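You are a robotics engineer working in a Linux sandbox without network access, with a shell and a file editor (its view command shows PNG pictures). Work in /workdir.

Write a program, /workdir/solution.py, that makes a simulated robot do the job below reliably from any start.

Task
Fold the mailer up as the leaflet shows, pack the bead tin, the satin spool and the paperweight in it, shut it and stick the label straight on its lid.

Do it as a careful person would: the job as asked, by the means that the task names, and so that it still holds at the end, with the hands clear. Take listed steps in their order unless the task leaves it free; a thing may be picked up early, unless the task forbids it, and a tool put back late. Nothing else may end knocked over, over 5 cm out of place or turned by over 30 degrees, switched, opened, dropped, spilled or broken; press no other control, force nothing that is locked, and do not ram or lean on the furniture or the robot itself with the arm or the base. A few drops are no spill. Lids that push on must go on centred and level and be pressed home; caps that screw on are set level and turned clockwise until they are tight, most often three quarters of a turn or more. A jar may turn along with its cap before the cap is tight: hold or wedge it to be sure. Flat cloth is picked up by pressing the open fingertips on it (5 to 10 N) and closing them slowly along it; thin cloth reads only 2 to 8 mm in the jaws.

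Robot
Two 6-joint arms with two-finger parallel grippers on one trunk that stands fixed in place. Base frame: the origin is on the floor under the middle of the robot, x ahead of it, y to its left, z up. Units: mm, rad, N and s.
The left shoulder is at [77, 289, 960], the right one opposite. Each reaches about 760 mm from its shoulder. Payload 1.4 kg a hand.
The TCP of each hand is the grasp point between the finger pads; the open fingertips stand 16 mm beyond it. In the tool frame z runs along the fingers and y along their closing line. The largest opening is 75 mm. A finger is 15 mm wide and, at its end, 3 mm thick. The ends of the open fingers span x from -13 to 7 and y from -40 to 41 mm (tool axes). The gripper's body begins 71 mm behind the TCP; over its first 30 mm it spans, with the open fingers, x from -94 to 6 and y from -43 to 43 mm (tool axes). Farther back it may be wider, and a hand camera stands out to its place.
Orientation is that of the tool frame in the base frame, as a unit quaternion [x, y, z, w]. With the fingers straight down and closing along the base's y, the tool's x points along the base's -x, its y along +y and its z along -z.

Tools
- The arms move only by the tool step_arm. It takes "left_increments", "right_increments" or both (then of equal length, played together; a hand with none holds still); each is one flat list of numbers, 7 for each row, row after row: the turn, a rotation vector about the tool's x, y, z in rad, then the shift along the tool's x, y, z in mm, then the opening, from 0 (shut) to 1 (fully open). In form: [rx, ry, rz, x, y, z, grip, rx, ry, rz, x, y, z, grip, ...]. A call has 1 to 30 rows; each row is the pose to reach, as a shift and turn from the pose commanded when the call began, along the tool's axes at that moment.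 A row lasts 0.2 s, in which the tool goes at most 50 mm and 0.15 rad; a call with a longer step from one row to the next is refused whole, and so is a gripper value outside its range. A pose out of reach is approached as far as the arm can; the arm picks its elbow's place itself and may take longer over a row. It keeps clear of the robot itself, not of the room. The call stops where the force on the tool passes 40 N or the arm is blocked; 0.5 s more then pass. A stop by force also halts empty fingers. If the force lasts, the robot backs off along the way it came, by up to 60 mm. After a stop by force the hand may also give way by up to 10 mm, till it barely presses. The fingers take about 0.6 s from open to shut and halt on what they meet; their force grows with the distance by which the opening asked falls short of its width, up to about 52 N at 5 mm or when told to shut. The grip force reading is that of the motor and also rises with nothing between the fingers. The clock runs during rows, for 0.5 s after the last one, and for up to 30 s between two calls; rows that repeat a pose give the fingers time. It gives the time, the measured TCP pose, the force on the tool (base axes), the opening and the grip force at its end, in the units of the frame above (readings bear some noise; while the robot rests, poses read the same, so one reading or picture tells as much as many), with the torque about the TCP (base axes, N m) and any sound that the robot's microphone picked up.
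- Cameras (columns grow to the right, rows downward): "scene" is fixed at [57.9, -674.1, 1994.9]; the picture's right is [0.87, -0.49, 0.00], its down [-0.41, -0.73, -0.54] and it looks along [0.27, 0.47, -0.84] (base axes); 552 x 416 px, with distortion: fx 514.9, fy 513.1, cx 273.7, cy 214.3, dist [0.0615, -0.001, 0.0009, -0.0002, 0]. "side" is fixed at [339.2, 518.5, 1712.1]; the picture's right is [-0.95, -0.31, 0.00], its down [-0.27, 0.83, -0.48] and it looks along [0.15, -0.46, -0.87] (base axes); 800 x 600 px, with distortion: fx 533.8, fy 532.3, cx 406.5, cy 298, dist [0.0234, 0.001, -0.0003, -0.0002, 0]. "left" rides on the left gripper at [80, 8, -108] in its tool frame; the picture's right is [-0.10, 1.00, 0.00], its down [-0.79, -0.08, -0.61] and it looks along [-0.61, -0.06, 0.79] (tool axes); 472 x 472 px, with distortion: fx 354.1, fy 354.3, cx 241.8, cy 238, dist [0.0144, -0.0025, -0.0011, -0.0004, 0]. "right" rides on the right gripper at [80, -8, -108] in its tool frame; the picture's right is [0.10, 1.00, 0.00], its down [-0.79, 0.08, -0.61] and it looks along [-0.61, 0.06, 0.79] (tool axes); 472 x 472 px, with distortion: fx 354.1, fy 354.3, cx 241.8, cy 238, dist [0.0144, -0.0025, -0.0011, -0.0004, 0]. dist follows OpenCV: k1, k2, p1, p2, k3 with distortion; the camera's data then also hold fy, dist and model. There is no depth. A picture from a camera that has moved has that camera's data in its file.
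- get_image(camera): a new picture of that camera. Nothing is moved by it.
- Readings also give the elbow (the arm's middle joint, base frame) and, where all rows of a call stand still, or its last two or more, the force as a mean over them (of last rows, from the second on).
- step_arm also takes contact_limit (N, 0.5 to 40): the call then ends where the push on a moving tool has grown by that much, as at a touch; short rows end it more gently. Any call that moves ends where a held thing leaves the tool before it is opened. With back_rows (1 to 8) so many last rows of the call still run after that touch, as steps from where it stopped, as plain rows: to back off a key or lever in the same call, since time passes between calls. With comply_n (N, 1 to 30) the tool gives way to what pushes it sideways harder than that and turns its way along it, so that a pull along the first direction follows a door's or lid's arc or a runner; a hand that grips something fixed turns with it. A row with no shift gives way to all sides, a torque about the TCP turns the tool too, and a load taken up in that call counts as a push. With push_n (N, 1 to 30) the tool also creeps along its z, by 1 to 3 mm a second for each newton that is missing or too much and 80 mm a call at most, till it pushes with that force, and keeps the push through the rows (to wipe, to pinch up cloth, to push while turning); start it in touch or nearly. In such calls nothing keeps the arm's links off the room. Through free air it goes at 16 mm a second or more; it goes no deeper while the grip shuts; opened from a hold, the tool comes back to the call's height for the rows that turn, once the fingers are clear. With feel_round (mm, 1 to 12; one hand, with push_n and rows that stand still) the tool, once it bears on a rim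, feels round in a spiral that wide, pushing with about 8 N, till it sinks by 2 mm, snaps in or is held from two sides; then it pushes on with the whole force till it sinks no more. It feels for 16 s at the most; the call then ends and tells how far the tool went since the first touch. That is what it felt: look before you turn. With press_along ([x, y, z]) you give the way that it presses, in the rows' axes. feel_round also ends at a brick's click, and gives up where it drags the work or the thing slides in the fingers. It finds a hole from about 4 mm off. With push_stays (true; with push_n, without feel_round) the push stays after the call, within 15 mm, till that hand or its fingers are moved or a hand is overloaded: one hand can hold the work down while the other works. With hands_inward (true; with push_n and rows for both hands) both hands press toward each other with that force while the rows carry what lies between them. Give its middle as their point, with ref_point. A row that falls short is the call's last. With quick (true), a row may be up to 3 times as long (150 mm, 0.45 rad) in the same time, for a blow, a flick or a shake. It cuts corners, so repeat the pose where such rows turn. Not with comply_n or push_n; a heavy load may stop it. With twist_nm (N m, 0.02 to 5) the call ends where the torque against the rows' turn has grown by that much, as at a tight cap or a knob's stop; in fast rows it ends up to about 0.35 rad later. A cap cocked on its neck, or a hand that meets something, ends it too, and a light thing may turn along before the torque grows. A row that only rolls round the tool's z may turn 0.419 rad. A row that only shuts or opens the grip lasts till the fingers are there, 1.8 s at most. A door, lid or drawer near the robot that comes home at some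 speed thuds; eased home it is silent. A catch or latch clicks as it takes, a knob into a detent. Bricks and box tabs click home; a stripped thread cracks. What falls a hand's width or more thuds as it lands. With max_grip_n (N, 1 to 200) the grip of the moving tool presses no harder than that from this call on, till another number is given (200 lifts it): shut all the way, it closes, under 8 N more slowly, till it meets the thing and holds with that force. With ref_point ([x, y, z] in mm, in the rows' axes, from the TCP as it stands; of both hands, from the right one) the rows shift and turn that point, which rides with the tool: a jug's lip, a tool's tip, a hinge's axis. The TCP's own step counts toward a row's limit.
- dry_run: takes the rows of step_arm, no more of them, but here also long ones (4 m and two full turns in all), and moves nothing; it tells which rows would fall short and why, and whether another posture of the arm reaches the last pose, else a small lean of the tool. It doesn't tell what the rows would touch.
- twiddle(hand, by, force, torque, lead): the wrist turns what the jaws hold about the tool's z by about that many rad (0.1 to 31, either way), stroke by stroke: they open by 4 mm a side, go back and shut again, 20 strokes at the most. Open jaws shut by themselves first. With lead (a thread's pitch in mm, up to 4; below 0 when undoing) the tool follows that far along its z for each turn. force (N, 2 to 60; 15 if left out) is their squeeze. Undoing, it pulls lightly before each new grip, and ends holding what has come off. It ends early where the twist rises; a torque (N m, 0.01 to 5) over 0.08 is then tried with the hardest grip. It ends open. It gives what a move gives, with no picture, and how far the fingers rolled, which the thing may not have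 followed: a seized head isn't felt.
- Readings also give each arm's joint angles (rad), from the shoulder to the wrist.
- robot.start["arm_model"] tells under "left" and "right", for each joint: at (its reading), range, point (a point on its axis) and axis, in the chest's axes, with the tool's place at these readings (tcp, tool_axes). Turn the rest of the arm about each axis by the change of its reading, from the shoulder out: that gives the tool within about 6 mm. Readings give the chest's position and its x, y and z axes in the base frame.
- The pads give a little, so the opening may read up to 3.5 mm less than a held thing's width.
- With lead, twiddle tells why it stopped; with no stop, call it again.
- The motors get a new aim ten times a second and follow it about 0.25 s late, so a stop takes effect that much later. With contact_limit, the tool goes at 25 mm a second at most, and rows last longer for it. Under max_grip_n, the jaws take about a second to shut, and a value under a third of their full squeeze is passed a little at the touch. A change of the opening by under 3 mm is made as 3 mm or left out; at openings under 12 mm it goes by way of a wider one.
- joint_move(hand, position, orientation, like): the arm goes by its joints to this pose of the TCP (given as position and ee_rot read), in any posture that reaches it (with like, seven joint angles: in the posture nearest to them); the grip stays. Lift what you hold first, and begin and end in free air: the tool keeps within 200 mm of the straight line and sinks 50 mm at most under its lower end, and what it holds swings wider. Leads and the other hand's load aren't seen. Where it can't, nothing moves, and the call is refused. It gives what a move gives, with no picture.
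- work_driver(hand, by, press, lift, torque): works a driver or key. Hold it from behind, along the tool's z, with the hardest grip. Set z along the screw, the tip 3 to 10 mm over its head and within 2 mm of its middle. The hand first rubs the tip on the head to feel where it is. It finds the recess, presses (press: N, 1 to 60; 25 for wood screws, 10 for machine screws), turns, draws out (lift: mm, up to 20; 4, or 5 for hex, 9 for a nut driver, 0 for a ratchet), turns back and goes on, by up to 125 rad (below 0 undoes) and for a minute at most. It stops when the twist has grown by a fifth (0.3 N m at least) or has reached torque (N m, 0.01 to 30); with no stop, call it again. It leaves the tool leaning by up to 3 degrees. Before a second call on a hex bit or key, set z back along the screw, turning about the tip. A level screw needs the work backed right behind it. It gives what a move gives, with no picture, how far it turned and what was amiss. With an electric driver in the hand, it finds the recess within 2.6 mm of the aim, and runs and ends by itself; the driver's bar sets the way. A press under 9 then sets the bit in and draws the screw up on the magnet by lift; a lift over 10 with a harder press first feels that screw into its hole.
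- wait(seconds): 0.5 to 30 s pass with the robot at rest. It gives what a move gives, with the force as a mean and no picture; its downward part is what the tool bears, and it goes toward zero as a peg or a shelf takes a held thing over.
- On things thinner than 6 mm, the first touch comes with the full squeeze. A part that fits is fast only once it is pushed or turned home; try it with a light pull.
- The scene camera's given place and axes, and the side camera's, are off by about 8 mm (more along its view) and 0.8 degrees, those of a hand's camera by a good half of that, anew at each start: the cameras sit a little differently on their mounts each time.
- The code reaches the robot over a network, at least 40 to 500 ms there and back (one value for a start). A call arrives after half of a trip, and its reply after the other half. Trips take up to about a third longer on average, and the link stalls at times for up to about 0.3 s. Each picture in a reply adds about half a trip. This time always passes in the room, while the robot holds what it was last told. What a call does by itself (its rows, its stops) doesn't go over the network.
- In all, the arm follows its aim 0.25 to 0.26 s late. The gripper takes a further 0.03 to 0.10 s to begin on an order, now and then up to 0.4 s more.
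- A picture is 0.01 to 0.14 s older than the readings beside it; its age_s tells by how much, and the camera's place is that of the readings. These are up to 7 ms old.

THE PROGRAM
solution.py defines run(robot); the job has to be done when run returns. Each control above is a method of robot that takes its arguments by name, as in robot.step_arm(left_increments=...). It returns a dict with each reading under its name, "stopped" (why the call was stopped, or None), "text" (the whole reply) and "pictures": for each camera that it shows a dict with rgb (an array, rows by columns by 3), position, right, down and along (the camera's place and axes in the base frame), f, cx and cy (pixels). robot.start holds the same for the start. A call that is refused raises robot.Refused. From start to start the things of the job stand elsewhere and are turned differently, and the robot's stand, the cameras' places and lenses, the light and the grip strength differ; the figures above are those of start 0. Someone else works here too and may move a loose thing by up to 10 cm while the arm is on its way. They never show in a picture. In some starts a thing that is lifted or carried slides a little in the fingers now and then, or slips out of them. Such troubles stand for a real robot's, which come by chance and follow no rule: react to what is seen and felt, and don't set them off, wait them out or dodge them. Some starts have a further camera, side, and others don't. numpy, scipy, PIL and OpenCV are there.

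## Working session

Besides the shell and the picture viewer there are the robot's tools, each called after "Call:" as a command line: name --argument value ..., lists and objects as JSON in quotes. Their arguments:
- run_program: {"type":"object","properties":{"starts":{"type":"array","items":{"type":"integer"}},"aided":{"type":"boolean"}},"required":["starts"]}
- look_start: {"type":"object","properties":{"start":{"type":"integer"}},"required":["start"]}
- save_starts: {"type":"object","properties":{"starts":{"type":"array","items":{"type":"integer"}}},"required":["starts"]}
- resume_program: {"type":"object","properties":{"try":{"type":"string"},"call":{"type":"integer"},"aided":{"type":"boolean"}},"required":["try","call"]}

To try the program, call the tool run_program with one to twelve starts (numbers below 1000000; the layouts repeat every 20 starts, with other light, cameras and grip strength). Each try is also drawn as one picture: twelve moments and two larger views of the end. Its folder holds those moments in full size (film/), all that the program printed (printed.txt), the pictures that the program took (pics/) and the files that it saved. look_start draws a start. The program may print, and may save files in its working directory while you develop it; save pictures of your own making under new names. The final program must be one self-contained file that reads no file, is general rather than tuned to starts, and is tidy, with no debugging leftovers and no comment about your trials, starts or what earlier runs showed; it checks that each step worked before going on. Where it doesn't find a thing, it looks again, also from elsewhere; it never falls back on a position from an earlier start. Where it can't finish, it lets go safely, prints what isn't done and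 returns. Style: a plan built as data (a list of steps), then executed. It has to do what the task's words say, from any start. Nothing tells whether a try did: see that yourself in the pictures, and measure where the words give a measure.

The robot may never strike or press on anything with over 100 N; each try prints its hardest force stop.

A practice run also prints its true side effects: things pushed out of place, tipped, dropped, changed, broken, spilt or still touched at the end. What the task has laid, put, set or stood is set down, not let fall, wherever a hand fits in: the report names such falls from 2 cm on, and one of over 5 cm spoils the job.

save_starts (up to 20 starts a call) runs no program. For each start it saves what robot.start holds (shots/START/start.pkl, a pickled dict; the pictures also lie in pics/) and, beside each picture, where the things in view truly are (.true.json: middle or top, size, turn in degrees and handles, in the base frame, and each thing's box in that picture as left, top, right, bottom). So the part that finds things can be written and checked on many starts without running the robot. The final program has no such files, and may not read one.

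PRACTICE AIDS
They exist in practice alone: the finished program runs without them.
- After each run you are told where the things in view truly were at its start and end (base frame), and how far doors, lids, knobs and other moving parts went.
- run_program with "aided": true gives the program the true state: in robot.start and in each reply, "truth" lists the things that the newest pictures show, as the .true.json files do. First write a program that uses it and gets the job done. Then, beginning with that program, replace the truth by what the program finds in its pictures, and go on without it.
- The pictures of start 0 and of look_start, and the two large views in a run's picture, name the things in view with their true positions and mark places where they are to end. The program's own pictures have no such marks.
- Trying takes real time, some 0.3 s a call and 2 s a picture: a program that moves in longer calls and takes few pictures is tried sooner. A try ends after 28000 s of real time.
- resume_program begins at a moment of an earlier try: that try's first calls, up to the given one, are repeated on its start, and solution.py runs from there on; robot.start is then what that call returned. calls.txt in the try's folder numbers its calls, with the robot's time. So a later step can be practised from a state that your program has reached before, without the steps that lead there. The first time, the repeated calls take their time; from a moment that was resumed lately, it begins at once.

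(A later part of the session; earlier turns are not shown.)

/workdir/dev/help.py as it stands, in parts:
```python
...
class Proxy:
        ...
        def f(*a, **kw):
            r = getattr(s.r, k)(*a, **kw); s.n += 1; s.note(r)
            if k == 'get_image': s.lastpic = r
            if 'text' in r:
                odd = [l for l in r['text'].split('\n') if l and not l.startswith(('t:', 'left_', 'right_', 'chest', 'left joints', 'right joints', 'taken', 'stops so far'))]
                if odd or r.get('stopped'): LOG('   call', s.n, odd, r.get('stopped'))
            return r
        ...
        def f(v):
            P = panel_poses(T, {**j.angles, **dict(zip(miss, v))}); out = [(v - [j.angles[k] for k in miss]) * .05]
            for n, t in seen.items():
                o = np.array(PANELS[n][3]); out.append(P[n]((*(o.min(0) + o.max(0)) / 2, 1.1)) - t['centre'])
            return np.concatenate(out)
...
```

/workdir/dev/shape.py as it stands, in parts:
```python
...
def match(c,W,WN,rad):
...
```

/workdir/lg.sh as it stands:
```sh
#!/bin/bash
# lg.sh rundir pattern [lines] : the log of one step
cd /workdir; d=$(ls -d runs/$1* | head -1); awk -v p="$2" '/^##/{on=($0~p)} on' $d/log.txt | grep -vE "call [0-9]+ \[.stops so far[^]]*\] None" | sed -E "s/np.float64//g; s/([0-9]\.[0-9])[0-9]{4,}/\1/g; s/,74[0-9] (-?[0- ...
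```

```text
start 78: the program ran to its end; ended at 2094 s after 787 calls; force stops 0; side effects: none; picture: runs/094_start78/film.png
truly, at the start (base frame, mm): mailer middle [426.0, 60.0, 741.0], turned -111.0 degrees; bead tin middle [430.0, -294.0, 758.0], turned -87.0 degrees; mailer inside top [430.0, 58.0, 743.0], turned -111.0 degrees; satin spool middle [341.0, -289.0, 758.0], turned -87.0 degrees; paperweight middle [517.0, -285.0, 758.0], turned -81.0 degrees; label middle [396.0, 394.0, 815.0], turned -114.0 degrees; mailer front wall middle [347.0, 91.0, 741.0], turned to 0.0 degrees (shut 90.0, open 0.0); mailer left front ear middle [387.0, 192.0, 741.0], turned to -0.0 degrees (shut 90.0, open 0.0); mailer right front ear middle [308.0, -11.0, 741.0], turned to -0.0 degrees (shut 90.0, open 0.0); mailer left outer wall middle [469.0, 172.0, 741.0], turned to -0.0 degrees (shut 90.0, open 0.0); mailer right outer wall middle [383.0, -52.0, 741.0], turned to -0.0 degrees (shut 90.0, open 0.0); mailer left wall top middle [482.0, 204.0, 741.0], turned to 0.0 degrees (shut 90.0, open 0.0); mailer right wall top middle [370.0, -85.0, 741.0], turned to 0.0 degrees (shut 90.0, open 0.0); mailer back wall middle [506.0, 29.0, 741.0], turned to -0.0 degrees (shut 90.0, open 0.0); mailer left inner wall middle [494.0, 236.0, 741.0], turned to 0.0 degrees (shut 90.0, open 0.0); mailer right inner wall middle [358.0, -117.0, 741.0], turned to 0.0 degrees (shut 90.0, open 0.0)
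truly, at the end (base frame, mm): mailer middle [401.0, 52.0, 741.0], turned -100.0 degrees; bead tin middle [430.0, -294.0, 758.0], turned -87.0 degrees; mailer inside top [405.0, 51.0, 743.0], turned -100.0 degrees; satin spool middle [341.0, -289.0, 758.0], turned -87.0 degrees; paperweight middle [517.0, -285.0, 758.0], turned -81.0 degrees; label middle [396.0, 394.0, 815.0], turned -114.0 degrees; mailer right lid wing middle [444.0, -58.0, 857.0], turned to -0.2 degrees (shut 90.0, open 0.0); mailer right wall top middle [378.0, -74.0, 795.0], turned to 34.7 degrees (shut 90.0, open 0.0); mailer right inner wall middle [383.0, -45.0, 808.0], turned to 75.0 degrees (shut 90.0, open 0.0); mailer tuck flap middle [468.0, 39.0, 937.0], turned to 0.2 degrees (shut 90.0, open 0.0); mailer left lid wing middle [480.0, 139.0, 857.0], turned to -0.4 degrees (shut 90.0, open 0.0); mailer left front ear middle [384.0, 141.0, 773.0], turned to 89.6 degrees (shut 90.0, open 0.0); mailer right front ear middle [354.0, -27.0, 773.0], turned to 88.9 degrees (shut 90.0, open 0.0); mailer right outer wall middle [381.0, -55.0, 766.0], turned to 51.9 degrees (shut 90.0, open 0.0); mailer front wall middle [346.0, 62.0, 773.0], turned to 86.2 degrees (shut 90.0, open 0.0); mailer lid middle [462.0, 40.0, 857.0], turned to 0.1 degrees (shut 90.0, open 0.0)
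truly, parts that move: mailer front wall turns from 90 (shut) to 0 (open) degrees: 0 at the start, 0 to 148.5 on the way, 86.2 at the end; mailer left front ear turns from 90 (shut) to 0 (open) degrees: -0 at the start, -30.1 to 154.4 on the way, 89.6 at the end; mailer right front ear turns from 90 (shut) to 0 (open) degrees: -0 at the start, -27.8 to 155 on the way, 88.9 at the end; mailer left outer wall turns from 90 (shut) to 0 (open) degrees: -0 at the start, -0.1 to 3.5 on the way, 0.1 at the end; mailer right outer wall turns from 90 (shut) to 0 (open) degrees: -0 at the start, -13.5 to 90.5 on the way, 51.9 at the end; mailer left wall top turns from 90 (shut) to 0 (open) degrees: 0 at the start, -0.7 to 0.8 on the way, -0.4 at the end; mailer right wall top turns from 90 (shut) to 0 (open) degrees: 0 at the start, -0.6 to 60.8 on the way, 34.7 at the end; mailer back wall turns from 90 (shut) to 0 (open) degrees: -0 at the start, -0 to 149.4 on the way, 85.7 at the end
STOP could not roll the right side

start 69: the program ran to its end; ended at 1213 s after 415 calls; force stops 0; side effects: none; picture: runs/094_start69/film.png
truly, at the start (base frame, mm): mailer middle [413.0, 211.0, 741.0], turned -97.0 degrees; bead tin middle [463.0, -108.0, 758.0], turned -90.0 degrees; mailer inside top [417.0, 210.0, 743.0], turned -97.0 degrees; satin spool middle [375.0, -98.0, 758.0], turned -90.0 degrees; paperweight middle [551.0, -104.0, 758.0], turned -84.0 degrees; label middle [430.0, 530.0, 815.0], turned -120.0 degrees; mailer front wall middle [328.0, 222.0, 741.0], turned to 0.0 degrees (shut 90.0, open 0.0); mailer left front ear middle [343.0, 329.0, 741.0], turned to -0.0 degrees (shut 90.0, open 0.0); mailer left outer wall middle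 [428.0, 330.0, 741.0], turned to -0.0 degrees (shut 90.0, open 0.0); mailer left wall top middle [433.0, 364.0, 741.0], turned to 0.0 degrees (shut 90.0, open 0.0); mailer left inner wall middle [437.0, 398.0, 741.0], turned to 0.0 degrees (shut 90.0, open 0.0); mailer right front ear middle [315.0, 114.0, 741.0], turned to -0.0 degrees (shut 90.0, open 0.0); mailer back wall middle [498.0, 200.0, 741.0], turned to -0.0 degrees (shut 90.0, open 0.0); mailer left back ear middle [510.0, 308.0, 741.0], turned to 0.0 degrees (shut 90.0, open 0.0); mailer right outer wall middle [397.0, 92.0, 741.0], turned to -0.0 degrees (shut 90.0, open 0.0); mailer right wall top middle [393.0, 57.0, 741.0], turned to 0.0 degrees (shut 90.0, open 0.0)
truly, at the end (base frame, mm): mailer middle [384.0, 212.0, 741.0], turned -95.0 degrees; bead tin middle [463.0, -108.0, 758.0], turned -90.0 degrees; mailer inside top [388.0, 211.0, 743.0], turned -95.0 degrees; satin spool middle [375.0, -98.0, 758.0], turned -90.0 degrees; paperweight middle [551.0, -104.0, 758.0], turned -84.0 degrees; label middle [430.0, 530.0, 815.0], turned -120.0 degrees; mailer left lid wing middle [450.0, 307.0, 857.0], turned to -1.4 degrees (shut 90.0, open 0.0); mailer tuck flap middle [444.0, 207.0, 937.0], turned to 0.3 degrees (shut 90.0, open 0.0); mailer left front ear middle [335.0, 325.0, 771.0], turned to -3.8 degrees (shut 90.0, open 0.0); mailer right lid wing middle [433.0, 107.0, 857.0], turned to -0.1 degrees (shut 90.0, open 0.0); mailer lid middle [441.0, 207.0, 857.0], turned to -0.4 degrees (shut 90.0, open 0.0); mailer front wall middle [328.0, 216.0, 773.0], turned to 86.2 degrees (shut 90.0, open 0.0); mailer left wall top middle [396.0, 366.0, 741.0], turned to -0.0 degrees (shut 90.0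, open 0.0); mailer left inner wall middle [399.0, 400.0, 742.0], turned to 0.0 degrees (shut 90.0, open 0.0); mailer left outer wall middle [393.0, 331.0, 741.0], turned to 0.0 degrees (shut 90.0, open 0.0); mailer right front ear middle [314.0, 109.0, 771.0], turned to -12.5 degrees (shut 90.0, open 0.0)
truly, parts that move: mailer front wall turns from 90 (shut) to 0 (open) degrees: 0 at the start, 0 to 147.8 on the way, 86.2 at the end; mailer left front ear turns from 90 (shut) to 0 (open) degrees: -0 at the start, -27.8 to 59.8 on the way, -3.8 at the end; mailer left outer wall turns from 90 (shut) to 0 (open) degrees: -0 at the start, -0 to 1.9 on the way, 0 at the end; mailer left wall top turns from 90 (shut) to 0 (open) degrees: 0 at the start, -0.6 to 0.5 on the way, -0 at the end; mailer left inner wall turns from 90 (shut) to 0 (open) degrees: 0 at the start, -0.4 to 0.7 on the way, 0 at the end; mailer right front ear turns from 90 (shut) to 0 (open) degrees: -0 at the start, -27.1 to -0 on the way, -12.5 at the end; mailer back wall turns from 90 (shut) to 0 (open) degrees: -0 at the start, -0 to 148.9 on the way, 88.4 at the end; mailer left back ear turns from 90 (shut) to 0 (open) degrees: 0 at the start, -30.8 to 0 on the way, -15.1 at the end
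STOP could not start the right back ear

start 70: the program ran to its end; ended at 2530 s after 929 calls; force stops 0; side effects: none; picture: runs/094_start70/film.png
truly, at the start (base frame, mm): mailer middle [388.0, 91.0, 741.0], turned -54.0 degrees; bead tin middle [371.0, -299.0, 758.0], turned -82.0 degrees; mailer inside top [391.0, 93.0, 743.0], turned -54.0 degrees; satin spool middle [283.0, -302.0, 758.0], turned -82.0 degrees; paperweight middle [458.0, -281.0, 758.0], turned -76.0 degrees; label middle [335.0, 354.0, 815.0], turned -77.0 degrees; mailer front wall middle [319.0, 41.0, 741.0], turned to 0.0 degrees (shut 90.0, open 0.0); mailer left front ear middle [256.0, 130.0, 741.0], turned to -0.0 degrees (shut 90.0, open 0.0); mailer left outer wall middle [318.0, 188.0, 741.0], turned to -0.0 degrees (shut 90.0, open 0.0); mailer left wall top middle [298.0, 217.0, 741.0], turned to 0.0 degrees (shut 90.0, open 0.0); mailer left inner wall middle [278.0, 245.0, 741.0], turned to 0.0 degrees (shut 90.0, open 0.0); mailer left back ear middle [393.0, 228.0, 741.0], turned to 0.0 degrees (shut 90.0, open 0.0); mailer back wall middle [458.0, 140.0, 741.0], turned to -0.0 degrees (shut 90.0, open 0.0); mailer right front ear middle [383.0, -47.0, 741.0], turned to -0.0 degrees (shut 90.0, open 0.0); mailer right outer wall middle [458.0, -7.0, 741.0], turned to -0.0 degrees (shut 90.0, open 0.0); order picking board middle [371.0, -294.0, 744.0], turned -82.0 degrees
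truly, at the end (base frame, mm): mailer middle [369.0, -58.0, 741.0], turned -114.0 degrees; bead tin middle [371.0, -299.0, 758.0], turned -82.0 degrees; mailer inside top [373.0, -60.0, 743.0], turned -114.0 degrees; satin spool middle [283.0, -302.0, 758.0], turned -82.0 degrees; paperweight middle [458.0, -281.0, 758.0], turned -76.0 degrees; label middle [335.0, 354.0, 815.0], turned -77.0 degrees; mailer right lid wing middle [376.0, -171.0, 857.0], turned to -0.1 degrees (shut 90.0, open 0.0); mailer tuck flap middle [415.0, -79.0, 937.0], turned to 0.2 degrees (shut 90.0, open 0.0); mailer right wall top middle [334.0, -136.0, 805.0], turned to 88.6 degrees (shut 90.0, open 0.0); mailer lid middle [417.0, -80.0, 857.0], turned to 1.3 degrees (shut 90.0, open 0.0); mailer right outer wall middle [333.0, -139.0, 773.0], turned to 89.6 degrees (shut 90.0, open 0.0); mailer right inner wall middle [335.0, -133.0, 774.0], turned to 90.7 degrees (shut 90.0, open 0.0); mailer left inner wall middle [409.0, 31.0, 808.0], turned to 75.1 degrees (shut 90.0, open 0.0); mailer left lid wing middle [458.0, 11.0, 857.0], turned to -0.0 degrees (shut 90.0, open 0.0); mailer left wall top middle [421.0, 58.0, 795.0], turned to 34.6 degrees (shut 90.0, open 0.0); mailer left front ear middle [376.0, 32.0, 772.0], turned to 89.3 degrees (shut 90.0, open 0.0)
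truly, parts that move: mailer front wall turns from 90 (shut) to 0 (open) degrees: 0 at the start, 0 to 148.7 on the way, 90.1 at the end; mailer left front ear turns from 90 (shut) to 0 (open) degrees: -0 at the start, -29 to 155.6 on the way, 89.3 at the end; mailer left outer wall turns from 90 (shut) to 0 (open) degrees: -0 at the start, -0.2 to 90.5 on the way, 51.9 at the end; mailer left wall top turns from 90 (shut) to 0 (open) degrees: 0 at the start, -7.4 to 60.6 on the way, 34.6 at the end; mailer left inner wall turns from 90 (shut) to 0 (open) degrees: 0 at the start, -0.4 to 137 on the way, 75.1 at the end; mailer left back ear turns from 90 (shut) to 0 (open) degrees: 0 at the start, -23 to 151.5 on the way, 88.3 at the end; mailer back wall turns from 90 (shut) to 0 (open) degrees: -0 at the start, -0 to 152.1 on the way, 90.2 at the end; mailer right front ear turns from 90 (shut) to 0 (open) degrees: -0 at the start, -28.3 to 149.5 on the way, 89.5 at the end
roll the left side: the card does not give way
roll the left side: the arm stopped short: out of reach
STOP could not roll the left side

start 66: the program ran to its end; ended at 2037 s after 804 calls; force stops 0; side effects: none; picture: runs/094_start66/film.png
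truly, at the start (base frame, mm): mailer middle [431.0, 43.0, 741.0], turned -72.0 degrees; bead tin middle [420.0, -307.0, 758.0], turned -87.0 degrees; mailer inside top [435.0, 44.0, 743.0], turned -72.0 degrees; satin spool middle [332.0, -303.0, 758.0], turned -87.0 degrees; paperweight middle [508.0, -298.0, 758.0], turned -81.0 degrees; label middle [429.0, 353.0, 815.0], turned -101.0 degrees; mailer right front ear middle [384.0, -86.0, 741.0], turned to -0.0 degrees (shut 90.0, open 0.0); order picking board middle [420.0, -302.0, 744.0], turned -87.0 degrees; mailer right inner wall middle [489.0, -138.0, 741.0], turned to 0.0 degrees (shut 90.0, open 0.0); mailer right wall top middle [478.0, -105.0, 741.0], turned to 0.0 degrees (shut 90.0, open 0.0); mailer right outer wall middle [468.0, -72.0, 741.0], turned to -0.0 degrees (shut 90.0, open 0.0); label feeder middle [466.0, 346.0, 777.0], turned -101.0 degrees; mailer front wall middle [350.0, 17.0, 741.0], turned to 0.0 degrees (shut 90.0, open 0.0); mailer left inner wall middle [374.0, 223.0, 741.0], turned to 0.0 degrees (shut 90.0, open 0.0); mailer right back ear middle [544.0, -36.0, 741.0], turned to 0.0 degrees (shut 90.0, open 0.0); mailer left wall top middle [385.0, 190.0, 741.0], turned to 0.0 degrees (shut 90.0, open 0.0)
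truly, at the end (base frame, mm): mailer middle [395.0, 44.0, 741.0], turned -85.0 degrees; bead tin middle [420.0, -307.0, 758.0], turned -87.0 degrees; mailer inside top [399.0, 44.0, 743.0], turned -85.0 degrees; satin spool middle [332.0, -303.0, 758.0], turned -87.0 degrees; paperweight middle [508.0, -298.0, 758.0], turned -81.0 degrees; label middle [429.0, 353.0, 815.0], turned -101.0 degrees; mailer left lid wing middle [444.0, 148.0, 857.0], turned to 6.2 degrees (shut 90.0, open 0.0); mailer tuck flap middle [459.0, 49.0, 937.0], turned to 0.0 degrees (shut 90.0, open 0.0); mailer right lid wing middle [465.0, -51.0, 857.0], turned to -4.1 degrees (shut 90.0, open 0.0); mailer left front ear middle [355.0, 125.0, 773.0], turned to 91.1 degrees (shut 90.0, open 0.0); mailer right inner wall middle [403.0, -54.0, 808.0], turned to 73.6 degrees (shut 90.0, open 0.0); mailer right wall top middle [406.0, -83.0, 795.0], turned to 34.8 degrees (shut 90.0, open 0.0); mailer left inner wall middle [378.0, 232.0, 742.0], turned to -0.1 degrees (shut 90.0, open 0.0); mailer lid middle [455.0, 49.0, 857.0], turned to 0.4 degrees (shut 90.0, open 0.0); mailer left wall top middle [381.0, 198.0, 742.0], turned to 0.0 degrees (shut 90.0, open 0.0); mailer right front ear middle [370.0, -44.0, 773.0], turned to 88.7 degrees (shut 90.0, open 0.0)
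truly, parts that move: mailer right front ear turns from 90 (shut) to 0 (open) degrees: -0 at the start, -28.6 to 155.6 on the way, 88.7 at the end; mailer right inner wall turns from 90 (shut) to 0 (open) degrees: 0 at the start, 0 to 134.4 on the way, 73.6 at the end; mailer right wall top turns from 90 (shut) to 0 (open) degrees: 0 at the start, -0.4 to 60.9 on the way, 34.8 at the end; mailer right outer wall turns from 90 (shut) to 0 (open) degrees: -0 at the start, -10.8 to 90.5 on the way, 51.9 at the end; mailer front wall turns from 90 (shut) to 0 (open) degrees: 0 at the start, 0 to 148.7 on the way, 85.5 at the end; mailer left inner wall turns from 90 (shut) to 0 (open) degrees: 0 at the start, -0.7 to 1 on the way, -0.1 at the end; mailer right back ear turns from 90 (shut) to 0 (open) degrees: 0 at the start, -62.9 to 152.1 on the way, 88.1 at the end; mailer left wall top turns from 90 (shut) to 0 (open) degrees: 0 at the start, -0.8 to 1.6 on the way, 0 at the end
STOP could not roll the right side

start 48: the program ran to its end; ended at 1214 s after 432 calls; force stops 0; side effects: none; picture: runs/094_start48/film.png
truly, at the start (base frame, mm): mailer middle [362.0, 151.0, 741.0], turned -53.0 degrees; bead tin middle [358.0, -192.0, 758.0], turned -102.0 degrees; mailer inside top [365.0, 154.0, 743.0], turned -53.0 degrees; satin spool middle [274.0, -165.0, 758.0], turned -102.0 degrees; paperweight middle [445.0, -206.0, 758.0], turned -96.0 degrees; label middle [279.0, 497.0, 815.0], turned -116.0 degrees; mailer left outer wall middle [289.0, 247.0, 741.0], turned to -0.0 degrees (shut 90.0, open 0.0); mailer left wall top middle [268.0, 275.0, 741.0], turned to 0.0 degrees (shut 90.0, open 0.0); mailer left back ear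 middle [363.0, 289.0, 741.0], turned to 0.0 degrees (shut 90.0, open 0.0); mailer left inner wall middle [247.0, 302.0, 741.0], turned to 0.0 degrees (shut 90.0, open 0.0); mailer left front ear middle [229.0, 187.0, 741.0], turned to -0.0 degrees (shut 90.0, open 0.0); mailer back wall middle [430.0, 203.0, 741.0], turned to -0.0 degrees (shut 90.0, open 0.0); mailer front wall middle [294.0, 100.0, 741.0], turned to 0.0 degrees (shut 90.0, open 0.0); mailer left lid wing middle [436.0, 334.0, 741.0], turned to 0.0 degrees (shut 90.0, open 0.0); mailer lid middle [497.0, 254.0, 741.0], turned to -0.0 degrees (shut 90.0, open 0.0); label feeder middle [313.0, 480.0, 777.0], turned -116.0 degrees
truly, at the end (base frame, mm): mailer middle [359.0, 134.0, 742.0], turned -101.0 degrees; bead tin middle [358.0, -192.0, 758.0], turned -102.0 degrees; mailer inside top [363.0, 133.0, 743.0], turned -101.0 degrees; satin spool middle [274.0, -165.0, 758.0], turned -102.0 degrees; paperweight middle [445.0, -206.0, 758.0], turned -96.0 degrees; label middle [279.0, 497.0, 815.0], turned -116.0 degrees; mailer tuck flap middle [412.0, 124.0, 937.0], turned to 0.6 degrees (shut 90.0, open 0.0); mailer right lid wing middle [401.0, 26.0, 857.0], turned to -17.1 degrees (shut 90.0, open 0.0); mailer left lid wing middle [431.0, 223.0, 857.0], turned to -0.0 degrees (shut 90.0, open 0.0); mailer left front ear middle [320.0, 252.0, 771.0], turned to -10.8 degrees (shut 90.0, open 0.0); mailer lid middle [412.0, 124.0, 857.0], turned to -0.0 degrees (shut 90.0, open 0.0); mailer front wall middle [304.0, 144.0, 773.0], turned to 86.7 degrees (shut 90.0, open 0.0); mailer right front ear middle [283.0, 38.0, 771.0], turned to -2.6 degrees (shut 90.0, open 0.0); label feeder middle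 [313.0, 480.0, 777.0], turned -116.0 degrees; mailer left wall top middle [387.0, 286.0, 742.0], turned to 0.4 degrees (shut 90.0, open 0.0); mailer left outer wall middle [381.0, 252.0, 742.0], turned to -0.0 degrees (shut 90.0, open 0.0)
truly, parts that move: mailer left outer wall turns from 90 (shut) to 0 (open) degrees: -0 at the start, -0 to 5.7 on the way, -0 at the end; mailer left wall top turns from 90 (shut) to 0 (open) degrees: 0 at the start, -0.8 to 0.8 on the way, 0.4 at the end; mailer left back ear turns from 90 (shut) to 0 (open) degrees: 0 at the start, -19.3 to 0 on the way, -19.1 at the end; mailer left inner wall turns from 90 (shut) to 0 (open) degrees: 0 at the start, -0.4 to 1.2 on the way, -0.3 at the end; mailer left front ear turns from 90 (shut) to 0 (open) degrees: -0 at the start, -24.3 to 0.7 on the way, -10.8 at the end; mailer back wall turns from 90 (shut) to 0 (open) degrees: -0 at the start, -0 to 150.8 on the way, 89.9 at the end; mailer front wall turns from 90 (shut) to 0 (open) degrees: 0 at the start, -0.8 to 146.8 on the way, 86.7 at the end; mailer left lid wing turns from 90 (shut) to 0 (open) degrees: 0 at the start, 0 to 0 on the way, -0 at the end
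STOP could not start the right back ear

start 71: the program ran to its end; ended at 1782 s after 747 calls; force stops 0; side effects: none; picture: runs/094_start71/film.png
truly, at the start (base frame, mm): mailer middle [301.0, 65.0, 741.0], turned -95.0 degrees; bead tin middle [361.0, -258.0, 758.0], turned -88.0 degrees; mailer inside top [305.0, 64.0, 743.0], turned -95.0 degrees; satin spool middle [273.0, -252.0, 758.0], turned -88.0 degrees; paperweight middle [449.0, -249.0, 758.0], turned -82.0 degrees; label middle [335.0, 397.0, 815.0], turned -97.0 degrees; mailer right inner wall middle [286.0, -124.0, 741.0], turned to 0.0 degrees (shut 90.0, open 0.0); mailer right wall top middle [289.0, -90.0, 741.0], turned to 0.0 degrees (shut 90.0, open 0.0); mailer right outer wall middle [292.0, -55.0, 741.0], turned to -0.0 degrees (shut 90.0, open 0.0); mailer back wall middle [387.0, 58.0, 741.0], turned to -0.0 degrees (shut 90.0, open 0.0); mailer left outer wall middle [311.0, 184.0, 741.0], turned to -0.0 degrees (shut 90.0, open 0.0); mailer front wall middle [216.0, 71.0, 741.0], turned to 0.0 degrees (shut 90.0, open 0.0); mailer left back ear middle [394.0, 166.0, 741.0], turned to 0.0 degrees (shut 90.0, open 0.0); mailer right back ear middle [377.0, -50.0, 741.0], turned to 0.0 degrees (shut 90.0, open 0.0); mailer left front ear middle [226.0, 180.0, 741.0], turned to -0.0 degrees (shut 90.0, open 0.0); mailer left wall top middle [314.0, 219.0, 741.0], turned to 0.0 degrees (shut 90.0, open 0.0)
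truly, at the end (base frame, mm): mailer middle [413.0, 64.0, 741.0], turned -105.0 degrees; bead tin middle [361.0, -258.0, 758.0], turned -88.0 degrees; mailer inside top [417.0, 63.0, 743.0], turned -105.0 degrees; satin spool middle [273.0, -252.0, 758.0], turned -88.0 degrees; paperweight middle [449.0, -249.0, 758.0], turned -82.0 degrees; label middle [335.0, 397.0, 815.0], turned -97.0 degrees; mailer tuck flap middle [472.0, 48.0, 937.0], turned to 0.3 degrees (shut 90.0, open 0.0); mailer right lid wing middle [444.0, -48.0, 857.0], turned to -0.9 degrees (shut 90.0, open 0.0); mailer left lid wing middle [495.0, 146.0, 857.0], turned to -0.6 degrees (shut 90.0, open 0.0); mailer right wall top middle [381.0, -59.0, 795.0], turned to 34.5 degrees (shut 90.0, open 0.0); mailer left front ear middle [404.0, 155.0, 773.0], turned to 88.2 degrees (shut 90.0, open 0.0); mailer right inner wall middle [388.0, -31.0, 806.0], turned to 78.4 degrees (shut 90.0, open 0.0); label feeder middle [373.0, 392.0, 777.0], turned -97.0 degrees; mailer front wall middle [359.0, 78.0, 773.0], turned to 85.8 degrees (shut 90.0, open 0.0); mailer lid middle [470.0, 49.0, 857.0], turned to 0.5 degrees (shut 90.0, open 0.0); order picking board middle [361.0, -253.0, 744.0], turned -88.0 degrees
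truly, parts that move: mailer right inner wall turns from 90 (shut) to 0 (open) degrees: 0 at the start, -0.4 to 138 on the way, 78.4 at the end; mailer right wall top turns from 90 (shut) to 0 (open) degrees: 0 at the start, -9.9 to 60.6 on the way, 34.5 at the end; mailer right outer wall turns from 90 (shut) to 0 (open) degrees: -0 at the start, -9.2 to 90.5 on the way, 51.8 at the end; mailer back wall turns from 90 (shut) to 0 (open) degrees: -0 at the start, -0 to 152.8 on the way, 87.7 at the end; mailer left outer wall turns from 90 (shut) to 0 (open) degrees: -0 at the start, -6.9 to 3 on the way, 0.4 at the end; mailer front wall turns from 90 (shut) to 0 (open) degrees: 0 at the start, 0 to 151.3 on the way, 85.8 at the end; mailer left back ear turns from 90 (shut) to 0 (open) degrees: 0 at the start, -28.5 to 148.4 on the way, 85.4 at the end; mailer right back ear turns from 90 (shut) to 0 (open) degrees: 0 at the start, -46.2 to 147.8 on the way, 85.7 at the end
roll the right side: the card does not give way
STOP could not roll the right side

start 60: the program ran to its end; ended at 1836 s after 747 calls; force stops 0; side effects: none; picture: runs/094_start60/film.png
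truly, at the start (base frame, mm): mailer middle [403.0, 73.0, 741.0], turned -71.0 degrees; bead tin middle [478.0, -280.0, 758.0], turned -98.0 degrees; mailer inside top [407.0, 75.0, 743.0], turned -71.0 degrees; satin spool middle [392.0, -260.0, 758.0], turned -98.0 degrees; paperweight middle [565.0, -287.0, 758.0], turned -92.0 degrees; label middle [434.0, 377.0, 815.0], turned -93.0 degrees; label feeder middle [472.0, 375.0, 777.0], turned -93.0 degrees; mailer left inner wall middle [343.0, 253.0, 741.0], turned to 0.0 degrees (shut 90.0, open 0.0); mailer left wall top middle [354.0, 220.0, 741.0], turned to 0.0 degrees (shut 90.0, open 0.0); mailer left outer wall middle [365.0, 187.0, 741.0], turned to -0.0 degrees (shut 90.0, open 0.0); mailer left front ear middle [289.0, 150.0, 741.0], turned to -0.0 degrees (shut 90.0, open 0.0); mailer left back ear middle [448.0, 203.0, 741.0], turned to 0.0 degrees (shut 90.0, open 0.0); order picking board middle [478.0, -275.0, 744.0], turned -98.0 degrees; mailer left lid wing middle [532.0, 222.0, 741.0], turned to 0.0 degrees (shut 90.0, open 0.0)
truly, at the end (base frame, mm): mailer middle [397.0, 65.0, 741.0], turned -85.0 degrees; bead tin middle [478.0, -280.0, 758.0], turned -98.0 degrees; mailer inside top [401.0, 66.0, 743.0], turned -85.0 degrees; satin spool middle [392.0, -260.0, 758.0], turned -98.0 degrees; paperweight middle [565.0, -287.0, 758.0], turned -92.0 degrees; label middle [434.0, 377.0, 815.0], turned -93.0 degrees; mailer left lid wing middle [448.0, 170.0, 857.0], turned to -0.0 degrees (shut 90.0, open 0.0); mailer tuck flap middle [456.0, 71.0, 937.0], turned to 0.6 degrees (shut 90.0, open 0.0); mailer right lid wing middle [466.0, -29.0, 857.0], turned to -0.5 degrees (shut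 90.0, open 0.0); mailer right inner wall middle [406.0, -33.0, 809.0], turned to 72.1 degrees (shut 90.0, open 0.0); mailer right wall top middle [409.0, -62.0, 795.0], turned to 34.7 degrees (shut 90.0, open 0.0); mailer left front ear middle [357.0, 147.0, 773.0], turned to 89.6 degrees (shut 90.0, open 0.0); mailer right front ear middle [372.0, -23.0, 773.0], turned to 88.8 degrees (shut 90.0, open 0.0); mailer left inner wall middle [380.0, 254.0, 742.0], turned to 0.5 degrees (shut 90.0, open 0.0); mailer left wall top middle [383.0, 220.0, 742.0], turned to -0.5 degrees (shut 90.0, open 0.0); mailer lid middle [457.0, 71.0, 857.0], turned to 5.8 degrees (shut 90.0, open 0.0)
truly, parts that move: mailer left inner wall turns from 90 (shut) to 0 (open) degrees: 0 at the start, -0.4 to 0.9 on the way, 0.5 at the end; mailer left wall top turns from 90 (shut) to 0 (open) degrees: 0 at the start, -0.6 to 1.1 on the way, -0.5 at the end; mailer left outer wall turns from 90 (shut) to 0 (open) degrees: -0 at the start, -0.2 to 2.2 on the way, 0.2 at the end; mailer left front ear turns from 90 (shut) to 0 (open) degrees: -0 at the start, -24.6 to 154.9 on the way, 89.6 at the end; mailer left back ear turns from 90 (shut) to 0 (open) degrees: 0 at the start, -44.9 to 146.1 on the way, 84.1 at the end; mailer left lid wing turns from 90 (shut) to 0 (open) degrees: 0 at the start, 0 to 0 on the way, -0 at the end; mailer right inner wall turns from 90 (shut) to 0 (open) degrees: 0 at the start, -0.2 to 137.2 on the way, 72.1 at the end; mailer right front ear turns from 90 (shut) to 0 (open) degrees: -0 at the start, -23.6 to 153.2 on the way, 88.8 at the end
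roll the right side: the card does not give way
STOP could not roll the right side

start 62: the program ran to its end; ended at 2216 s after 831 calls; force stops 0; side effects: none; picture: runs/094_start62/film.png
truly, at the start (base frame, mm): mailer middle [299.0, 158.0, 741.0], turned -79.0 degrees; bead tin middle [390.0, -183.0, 758.0], turned 67.0 degrees; mailer inside top [303.0, 159.0, 743.0], turned -79.0 degrees; satin spool middle [468.0, -225.0, 758.0], turned 67.0 degrees; paperweight middle [307.0, -154.0, 758.0], turned 73.0 degrees; label middle [341.0, 496.0, 815.0], turned -86.0 degrees; mailer left outer wall middle [277.0, 276.0, 741.0], turned to -0.0 degrees (shut 90.0, open 0.0); mailer left back ear middle [361.0, 280.0, 741.0], turned to 0.0 degrees (shut 90.0, open 0.0); mailer left wall top middle [270.0, 310.0, 741.0], turned to 0.0 degrees (shut 90.0, open 0.0); mailer back wall middle [383.0, 174.0, 741.0], turned to -0.0 degrees (shut 90.0, open 0.0); mailer left inner wall middle [264.0, 344.0, 741.0], turned to 0.0 degrees (shut 90.0, open 0.0); mailer left front ear middle [196.0, 249.0, 741.0], turned to -0.0 degrees (shut 90.0, open 0.0); mailer front wall middle [215.0, 142.0, 741.0], turned to 0.0 degrees (shut 90.0, open 0.0); mailer left lid wing middle [447.0, 288.0, 741.0], turned to 0.0 degrees (shut 90.0, open 0.0); mailer lid middle [465.0, 189.0, 741.0], turned to -0.0 degrees (shut 90.0, open 0.0); order picking board middle [388.0, -188.0, 744.0], turned 67.0 degrees
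truly, at the end (base frame, mm): mailer middle [372.0, 183.0, 741.0], turned -85.0 degrees; bead tin middle [390.0, -183.0, 758.0], turned 67.0 degrees; mailer inside top [376.0, 183.0, 743.0], turned -85.0 degrees; satin spool middle [468.0, -225.0, 758.0], turned 67.0 degrees; paperweight middle [307.0, -154.0, 758.0], turned 73.0 degrees; label middle [341.0, 496.0, 815.0], turned -86.0 degrees; mailer left lid wing middle [432.0, 288.0, 856.0], turned to -0.1 degrees (shut 90.0, open 0.0); mailer tuck flap middle [449.0, 189.0, 936.0], turned to 0.0 degrees (shut 90.0, open 0.0); mailer left front ear middle [334.0, 265.0, 773.0], turned to 88.4 degrees (shut 90.0, open 0.0); mailer left inner wall middle [358.0, 371.0, 742.0], turned to -0.1 degrees (shut 90.0, open 0.0); mailer lid middle [440.0, 188.0, 856.0], turned to -0.9 degrees (shut 90.0, open 0.0); mailer left back ear middle [399.0, 272.0, 774.0], turned to 85.6 degrees (shut 90.0, open 0.0); mailer left wall top middle [360.0, 337.0, 742.0], turned to 0.0 degrees (shut 90.0, open 0.0); label feeder middle [379.0, 498.0, 777.0], turned -86.0 degrees; mailer left outer wall middle [363.0, 302.0, 742.0], turned to 0.2 degrees (shut 90.0, open 0.0); mailer right inner wall middle [380.0, 85.0, 808.0], turned to 75.3 degrees (shut 90.0, open 0.0)
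truly, parts that move: mailer left outer wall turns from 90 (shut) to 0 (open) degrees: -0 at the start, -0.3 to 3.6 on the way, 0.2 at the end; mailer left back ear turns from 90 (shut) to 0 (open) degrees: 0 at the start, -15 to 148.5 on the way, 85.6 at the end; mailer left wall top turns from 90 (shut) to 0 (open) degrees: 0 at the start, -0.6 to 0.7 on the way, 0 at the end; mailer back wall turns from 90 (shut) to 0 (open) degrees: -0 at the start, -0 to 148.7 on the way, 83.8 at the end; mailer left inner wall turns from 90 (shut) to 0 (open) degrees: 0 at the start, -0.3 to 0.6 on the way, -0.1 at the end; mailer left front ear turns from 90 (shut) to 0 (open) degrees: -0 at the start, -27.8 to 152.1 on the way, 88.4 at the end; mailer front wall turns from 90 (shut) to 0 (open) degrees: 0 at the start, 0 to 147.9 on the way, 86.2 at the end; mailer left lid wing turns from 90 (shut) to 0 (open) degrees: 0 at the start, -0.2 to 0 on the way, -0.1 at the end
roll the right side: the arm stopped short: out of reach
STOP could not roll the right side

start 76: the program ran to its end; ended at 2323 s after 778 calls; force stops 0; side effects: none; picture: runs/094_start76/film.png
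truly, at the start (base frame, mm): mailer middle [310.0, 34.0, 741.0], turned -64.0 degrees; bead tin middle [328.0, -307.0, 758.0], turned -86.0 degrees; mailer inside top [313.0, 36.0, 743.0], turned -64.0 degrees; satin spool middle [240.0, -304.0, 758.0], turned -86.0 degrees; paperweight middle [416.0, -296.0, 758.0], turned -80.0 degrees; label middle [353.0, 316.0, 815.0], turned -67.0 degrees; mailer left outer wall middle [258.0, 142.0, 741.0], turned to -0.0 degrees (shut 90.0, open 0.0); mailer right front ear middle [281.0, -100.0, 741.0], turned to -0.0 degrees (shut 90.0, open 0.0); mailer front wall middle [233.0, -3.0, 741.0], turned to 0.0 degrees (shut 90.0, open 0.0); mailer left front ear middle [187.0, 96.0, 741.0], turned to -0.0 degrees (shut 90.0, open 0.0); mailer left wall top middle [243.0, 174.0, 741.0], turned to 0.0 degrees (shut 90.0, open 0.0); mailer right wall top middle [377.0, -106.0, 741.0], turned to 0.0 degrees (shut 90.0, open 0.0); mailer right inner wall middle [391.0, -137.0, 741.0], turned to 0.0 degrees (shut 90.0, open 0.0); mailer back wall middle [387.0, 71.0, 741.0], turned to -0.0 degrees (shut 90.0, open 0.0); mailer right outer wall middle [361.0, -74.0, 741.0], turned to -0.0 degrees (shut 90.0, open 0.0); mailer left back ear middle [339.0, 168.0, 741.0], turned to 0.0 degrees (shut 90.0, open 0.0)
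truly, at the end (base frame, mm): mailer middle [376.0, 11.0, 741.0], turned -85.0 degrees; bead tin middle [328.0, -307.0, 758.0], turned -86.0 degrees; mailer inside top [380.0, 11.0, 743.0], turned -85.0 degrees; satin spool middle [240.0, -304.0, 758.0], turned -86.0 degrees; paperweight middle [416.0, -296.0, 758.0], turned -80.0 degrees; label middle [353.0, 316.0, 815.0], turned -67.0 degrees; mailer left lid wing middle [435.0, 117.0, 856.0], turned to -0.0 degrees (shut 90.0, open 0.0); mailer tuck flap middle [454.0, 18.0, 936.0], turned to 0.5 degrees (shut 90.0, open 0.0); mailer right inner wall middle [385.0, -87.0, 808.0], turned to 73.3 degrees (shut 90.0, open 0.0); mailer right wall top middle [388.0, -116.0, 795.0], turned to 35.0 degrees (shut 90.0, open 0.0); mailer right lid wing middle [453.0, -83.0, 856.0], turned to -0.5 degrees (shut 90.0, open 0.0); mailer left front ear middle [336.0, 93.0, 773.0], turned to 87.9 degrees (shut 90.0, open 0.0); mailer right front ear middle [352.0, -77.0, 773.0], turned to 88.9 degrees (shut 90.0, open 0.0); label feeder middle [388.0, 331.0, 777.0], turned -67.0 degrees; mailer left inner wall middle [359.0, 199.0, 742.0], turned to 0.3 degrees (shut 90.0, open 0.0); mailer left wall top middle [362.0, 165.0, 742.0], turned to -0.3 degrees (shut 90.0, open 0.0)
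truly, parts that move: mailer left outer wall turns from 90 (shut) to 0 (open) degrees: -0 at the start, -0.4 to 3.1 on the way, 0.1 at the end; mailer right front ear turns from 90 (shut) to 0 (open) degrees: -0 at the start, -28.6 to 151.8 on the way, 88.9 at the end; mailer front wall turns from 90 (shut) to 0 (open) degrees: 0 at the start, 0 to 148.5 on the way, 85.7 at the end; mailer left front ear turns from 90 (shut) to 0 (open) degrees: -0 at the start, -27.8 to 151.1 on the way, 87.9 at the end; mailer left wall top turns from 90 (shut) to 0 (open) degrees: 0 at the start, -0.7 to 0.7 on the way, -0.3 at the end; mailer right wall top turns from 90 (shut) to 0 (open) degrees: 0 at the start, -0.7 to 61.2 on the way, 35 at the end; mailer right inner wall turns from 90 (shut) to 0 (open) degrees: 0 at the start, 0 to 132.7 on the way, 73.3 at the end; mailer back wall turns from 90 (shut) to 0 (open) degrees: -0 at the start, -0 to 148.5 on the way, 83.1 at the end
lift the front wall: the arm stopped short: out of reach
drawing back: the arm stopped short: out of reach
STOP could not roll the right side
```

```bash
cd /workdir && cat /tmp/cpu.log | cut -c1-90 | awk 'NR%3==1'; X='^ (look|lag|slide|pin|stroke|option|best_key|shift)' W=200 ./lg.sh 094_start78 'crease the right side|roll the right side 0' 30; echo; X='^ (look|lag|slide|pin|stroke|option|best_key|shift)' W=200 ./lg.sh 093_start38 'crease the right side|roll the right side 0' 30
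```

```text
bash: line 531: setsid: command not found
## crease the right side 0 call 510
513 pin l at[18.3 129.8 6.6] err[3.3 -0.2 3.5] felt[-0.7 0.7 -14.9] | M370,59 -14 
515 caught r at[11.1 -165.5 37.9] err[11.1 37.8 13.6] felt[-0.3 -0.3 1.1] op24.0 | M370,59 -14 
518 caught r at[-1. -204.8 26.7] err[-1. -1.5 2.4] felt[0.3 8.6 -3. ] op24.6 | M370,59 -14 Row=1.9 Rwt=8.9 Riw=8.7
519 [35] r at[-1. -198.6 37.5] err[-1. -2.4 0.1] felt[0.1 7.6 -3.1] op24.6 | M370,59 -14 Row=-0.0 Rwt=16.0 Riw=16.2
522 [77] r at[-1.4 -157.2 65.6] err[-3.8 -5.6 3.1] felt[0.5 3.7 -4. ] op24.0 | M370,59 -14 Rwt=14.6 Riw=65.1
523 off | M370,59 -14 Rwt=5.2 Riw=30.8
 state fw=80 bw=80 Lfe=87 Lbe=85 Rfe=89 Rbe=85 Riw=37
## roll the right side 0 call 579
583 pin l at[-53.6 44.2 44. ] err[2. -0.3 0.4] felt[-0.2 0.3 -7.6] op2.6 | M397,54 -11 
585 [1, 13] r at[-8.7 -215.9 7.3] err[0.3 -1. 1. ] felt[0.3 1. -1.2] op13.8 | M397,54 -11 fw=88.1
589 [39, 29] r at[-11.6 -151.8 81.5] err[3. 2. 0.1] felt[-0.5 0.8 0.6] op32.2 | M397,54 -11 Row=35.6 Rwt=13.9 Riw=55.7
593 [91, 34] r at[-19.7 -70.1 76.6] err[3.8 6.5 1.4] felt[-1.5 -0.8 -0.2] op62.8 | M397,54 -11 Row=90.0 Rwt=15.0 Riw=62.0 Rbe=89.5
597 [91, 66] r at[-19.2 -68.4 33.2] err[-1.3 1.3 1.8] felt[0.8 2.3 -3.2] op43.5 | M397,54 -11 bw=88.4 Riw=120.7
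 call 599 ['stopped in row 2 (right hand): the held thing left the tool; the commanded pose is now the measured one'] stopped in row 2 (right hand): the held thing left the tool; the commanded pose is
601 [91, 86] r at[-19.4 -81.4 27.6] err[-3.7 0.8 -1.1] felt[0.8 2.2 -1.3] op15.4 | M398,54 -11 Rwt=41.8 Riw=127.4
602 pinch r at[-18.2 -84.5 27.3] err[-2.4 -2.3 -1.5] felt[0.5 0.5 -0.7] op8.1 | M398,54 -11 Rwt=56.3 Riw=123.0
 eased 6.7
604 rock r at[-18. -84.3 26.5] err[0.2 0. -0.7] felt[-0.3 0. -0. ] op9.0 | M398,54 -11 Rwt=60.2 Riw=119.4
605 rock r at[-16.4 -83.5 23.6] err[1.6 0.7 -2.9] felt[-1.1 -0.7 -1.8] op9.1 | M398,54 -11 
606 rock r at[-16.3 -82.7 19.8] err[0.1 0.8 -3.8] felt[-0.9 -0.7 -1.9] op9.1 | M397,54 -11 
607 rock r at[-15.1 -82.5 14. ] err[1.2 0.2 -5.7] felt[-1.4 -0.9 -3.3] op9.1 | M397,54 -11 
608 rock r at[-15.1 -82.7 8.7] err[0. -0.2 -5.3] felt[-1. -0.8 -4.4] op9.2 | M397,54 -11 
611 off | M397,54 -11 Rfe=88.7 Row=51.8 Rwt=34.7 Riw=75.0 Rbe=86.3
 resync [0. -0.3 0.1]
 resync [0.1 0. 0. ]
 state fw=86 bw=87 Lfe=86 Lbe=85 Rfe=89 Rbe=85 Row=51 Rwt=54 Riw=56

## crease the right side 0 call 400
403 pin l at[15.9 38.1 6.8] err[0.9 -1.9 2.7] felt[0.5 0.3 -18. ] | M388,35 8 
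405 caught r at[12. -205.7 24.8] err[-0. -2.3 -0.2] felt[0.1 7.2 -0.9] op24.1 | M388,35 9 Riw=5.7 Rwt=6.2 Row=4.4
406 [35] r at[12.1 -200.7 37. ] err[0.1 -4.3 -1.2] felt[0. 6.2 -1.4] op24.1 | M388,35 9 Riw=11.3 Rwt=11.7
409 [77] r at[11.1 -161.1 64.7] err[-1.6 -6.1 1.6] felt[0.5 3.9 -2.6] op23.8 | M388,35 9 Riw=20.7 Rwt=53.3 Row=-0.0
410 off | M388,35 9 Riw=7.9 Rwt=24.4
 state fw=83 bw=80 Lfe=87 Lbe=86 Rfe=88 Rbe=84 Riw=35
## roll the right side 0 call 469
474 pinched r at[-54.4 -2.1 38.1] err[1.1 -2.7 -3.1] felt[-0.5 -0.4 1.7] op2.4 | M402,58 -9 fw=89.4
475 dragged r at[-75.7 -11.3 38.8] err[0.6 -2.9 -2.4] felt[-0.3 -0.2 1.1] op2.4 | M380,66,742 6 t1 bw=89.1 fw=88.4
 state fw=88 bw=88 Lfe=89 Lbe=87 Rfe=88 Rbe=84 Rwt=16 Riw=15
487 pin l at[-56. 45.4 43.2] err[-0.1 0.9 -0.3] felt[-0.2 0.5 -6.7] op2.6 | M378,66 6 fw=87.3
489 [1, 11] r at[-8.6 -221.3 6.3] err[0.4 -5.1 5. ] felt[0.7 2.8 -4. ] op13.9 | M379,66 6 
493 [43, 27] r at[-12.2 -150.5 85.4] err[3.5 -0.5 1.8] felt[0. 2.1 -1.1] op31.4 | M378,66,742 6 t1 Riw=15.3 Rwt=46.0 Row=38.3 fw=88.5
497 [91, 34] r at[-20.4 -71.5 77.9] err[-0.2 5.2 0.5] felt[-0.8 -0.3 -1.3] op62.1 | M378,66 6 Riw=17.6 Rwt=53.9 Row=90.4 Rbe=90.0 fw=87.5
501 [91, 66] r at[-17.4 -69. 35.3] err[-3. -0.6 0.2] felt[1.4 2.5 -3.5] op43.0 | M379,66 6 Riw=32.7 Rwt=99.4 bw=88.1
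504 [91, 86] r at[-17.6 -79.8 30.8] err[-3. 2.2 4.8] felt[2. 2.3 -2.8] op16.9 | M379,66 6 Riw=88.8 Rwt=78.6
505 pinch r at[-16.7 -83.7 30.9] err[-2. -1.7 4.9] felt[1.5 0.8 -1.9] op8.5 | M380,66 6 Riw=110.4 Rwt=69.7 fw=86.6
 eased 6.2
 call 507 ['heard: click, click'] None
507 rock r at[-16.9 -85.2 32. ] err[-0.2 -1.6 1.3] felt[-0.5 0.1 0. ] op9.5 | M380,66,743 6 t1 Riw=100.3 Rwt=80.0 fw=88.5
510 off | M380,66,743 6 t1 Riw=99.2
 state fw=87 bw=87 Lfe=89 Lbe=87 Rfe=90 Rbe=90 Row=90 Rwt=90 Riw=90
```

```bash
cd /workdir && python3 - <<'P'
import glob,re
for d in sorted(glob.glob('runs/09[0-4]*')):
    on=False; out=[]; A={}
    for l in open(d+'/log.txt'):
        if l.startswith('##'):
            on='crease the' in l
            if on: s='L' if 'left' in l else 'R'; out.append(' || '+s)
        for k,v in re.findall(r'([LR](?:wt|iw))=(-?[\d.]+)',l if '|' in l else ''): A[k]=float(v)
        if not on: continue
        m=re.match(r'\d+ (caught|\[\d+\]) . at\[(.*?)\] err\[(.*?)\] felt\[(.*?)\]',l)
        if m:
            e=[float(v) for v in m[3].split()]; f=[float(v) for v in m[4].split()]
            if m[1]=='caught': out.append('x' if abs(e[1])>12 else 'c%.0f'%abs(f[1]))
            elif m[1]=='[35]': out.append('S%.1f,%.0f(%.0f/%.0f)'%(abs(f[1]),f[2],A.get(s+'wt',0),A.get(s+'iw',0)))
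            elif m[1]=='[77]': out.append('>%.0f/%.0f'%(A.get(s+'wt',0),A.get(s+'iw',0)))
    if out: print(d[5:],' '.join(out))
P
```

```text
091_start29  || R c7 S5.9,-2(12/12) >55/16  || L c7 S6.0,1(10/10) >59/16
091_start30  || R c7 S5.9,-2(12/12) >58/15  || L c7 S5.7,-1(13/13) >56/16
091_start32  || R c7 S6.0,-2(13/13) >58/14  || L c7 S5.8,-0(11/11) >53/18
091_start33  || R c7 S5.9,-2(12/12) >-0/-0  || R c7 S6.0,-2(13/12) >58/18
091_start35  || R c7 S5.9,-2(13/12) >51/15
091_start36  || R c7 S5.6,0(12/12) >57/18
091_start37  || R c7 S5.8,-1(11/11) >57/17  || L c6 S6.0,-0(10/9) >54/15
091_start39  || R c7 S5.9,-2(11/11) >57/18
091_start40  || R c7 S5.7,-1(13/12) >56/12  || L c7 S5.8,-1(11/11) >7/1  || L x c5 S3.6,-1(20/10) >29/16 >32/17  || L x c6 S4.7,-3(28/14) >65/18
091_start42  || R c7 S5.8,-2(13/13) >13/0  || R c7 S0.6,0(15/2) >15/2  || R c6 S4.6,-2(36/13) >68/13  || L c7 S5.7,1(11/10) >55/12
091_start45  || R c7 S5.7,-2(15/14) >58/14
091_start47  || R c7 S6.0,-1(13/13) >58/13  || L c7 S6.0,2(12/12) >58/16
093_start31  || R c7 S5.7,-2(14/14) >58/15  || L c7 S5.6,0(12/12) >60/15
093_start38  || R c7 S6.2,-1(12/11) >53/21  || L c7 S5.9,-1(11/11) >60/15
093_start41  || R c7 S4.0,-2(-1/-0) >-1/-0  || R c7 S5.8,-2(12/12) >56/15  || L c7 S6.0,-0(12/12) >55/18
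093_start43  || R c7 S5.6,-1(13/13) >60/15  || L c7 S5.8,-0(12/11) >56/18
093_start46  || R c8 S5.9,-1(15/14) >50/17  || L c6 S5.6,-1(13/13) >61/15
093_start48  || R c7 S5.9,-1(12/12) >-1/-1  || R c7 S6.0,-2(12/11) >56/18  || L c7 S6.3,-1(12/12) >-1/-1  || L c7 S6.0,-1(14/14) >-1/-1  || L c7 S6.2,-1(13/13) >-1/-1  || L c8 S6.2,-1(13/13) >-1/-1  || L c8 S6.4,-1(14/14) >1/-0
093_start49  || R c7 S5.6,-4(15/14) >54/14  || L c7 S5.8,1(10/10) >57/12
093_start50  || R c7 S5.5,0(12/12) >58/13  || L c7 S5.9,0(12/11) >6/1  || L c7 S5.8,0(20/12) >57/18 >57/18 >57/18 >57/18
093_start55  || R c7 S5.8,-1(12/12) >54/12  || L c7 S5.9,1(10/10) >59/16
094_start60  || R c8 S7.6,-2(15/17) >15/54
094_start62  || R c8 S7.9,-3(15/18) >15/64
094_start64  || R c8 S7.4,-4(16/18) >0/2  || R c7 S6.8,-3(16/18) >1/3 >1/3  || R c6 S3.7,-2(20/31) >22/35 >24/40  || L c8 S7.5,-1(14/15) >13/64
094_start66  || R c8 S7.3,-1(15/17) >15/62
094_start70  || R c8 S6.5,-1(19/19) >26/37  || L c8 S7.9,-1(14/14) >8/74
094_start71  || R c8 S8.0,-3(15/15) >8/74
094_start74  || R c9 S8.1,-2(15/15) >9/72
094_start76  || R c8 S7.3,-2(15/19) >15/55
094_start78  || R x c9 S7.6,-3(16/16) >15/65
094_start79  || R c9 S6.6,-4(0/1) >0/1 >0/1  || R x x x x x  || R c7 S5.7,-2(19/26) >24/38 >25/41  || L c8 S7.9,-1(14/14) >8/75
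```

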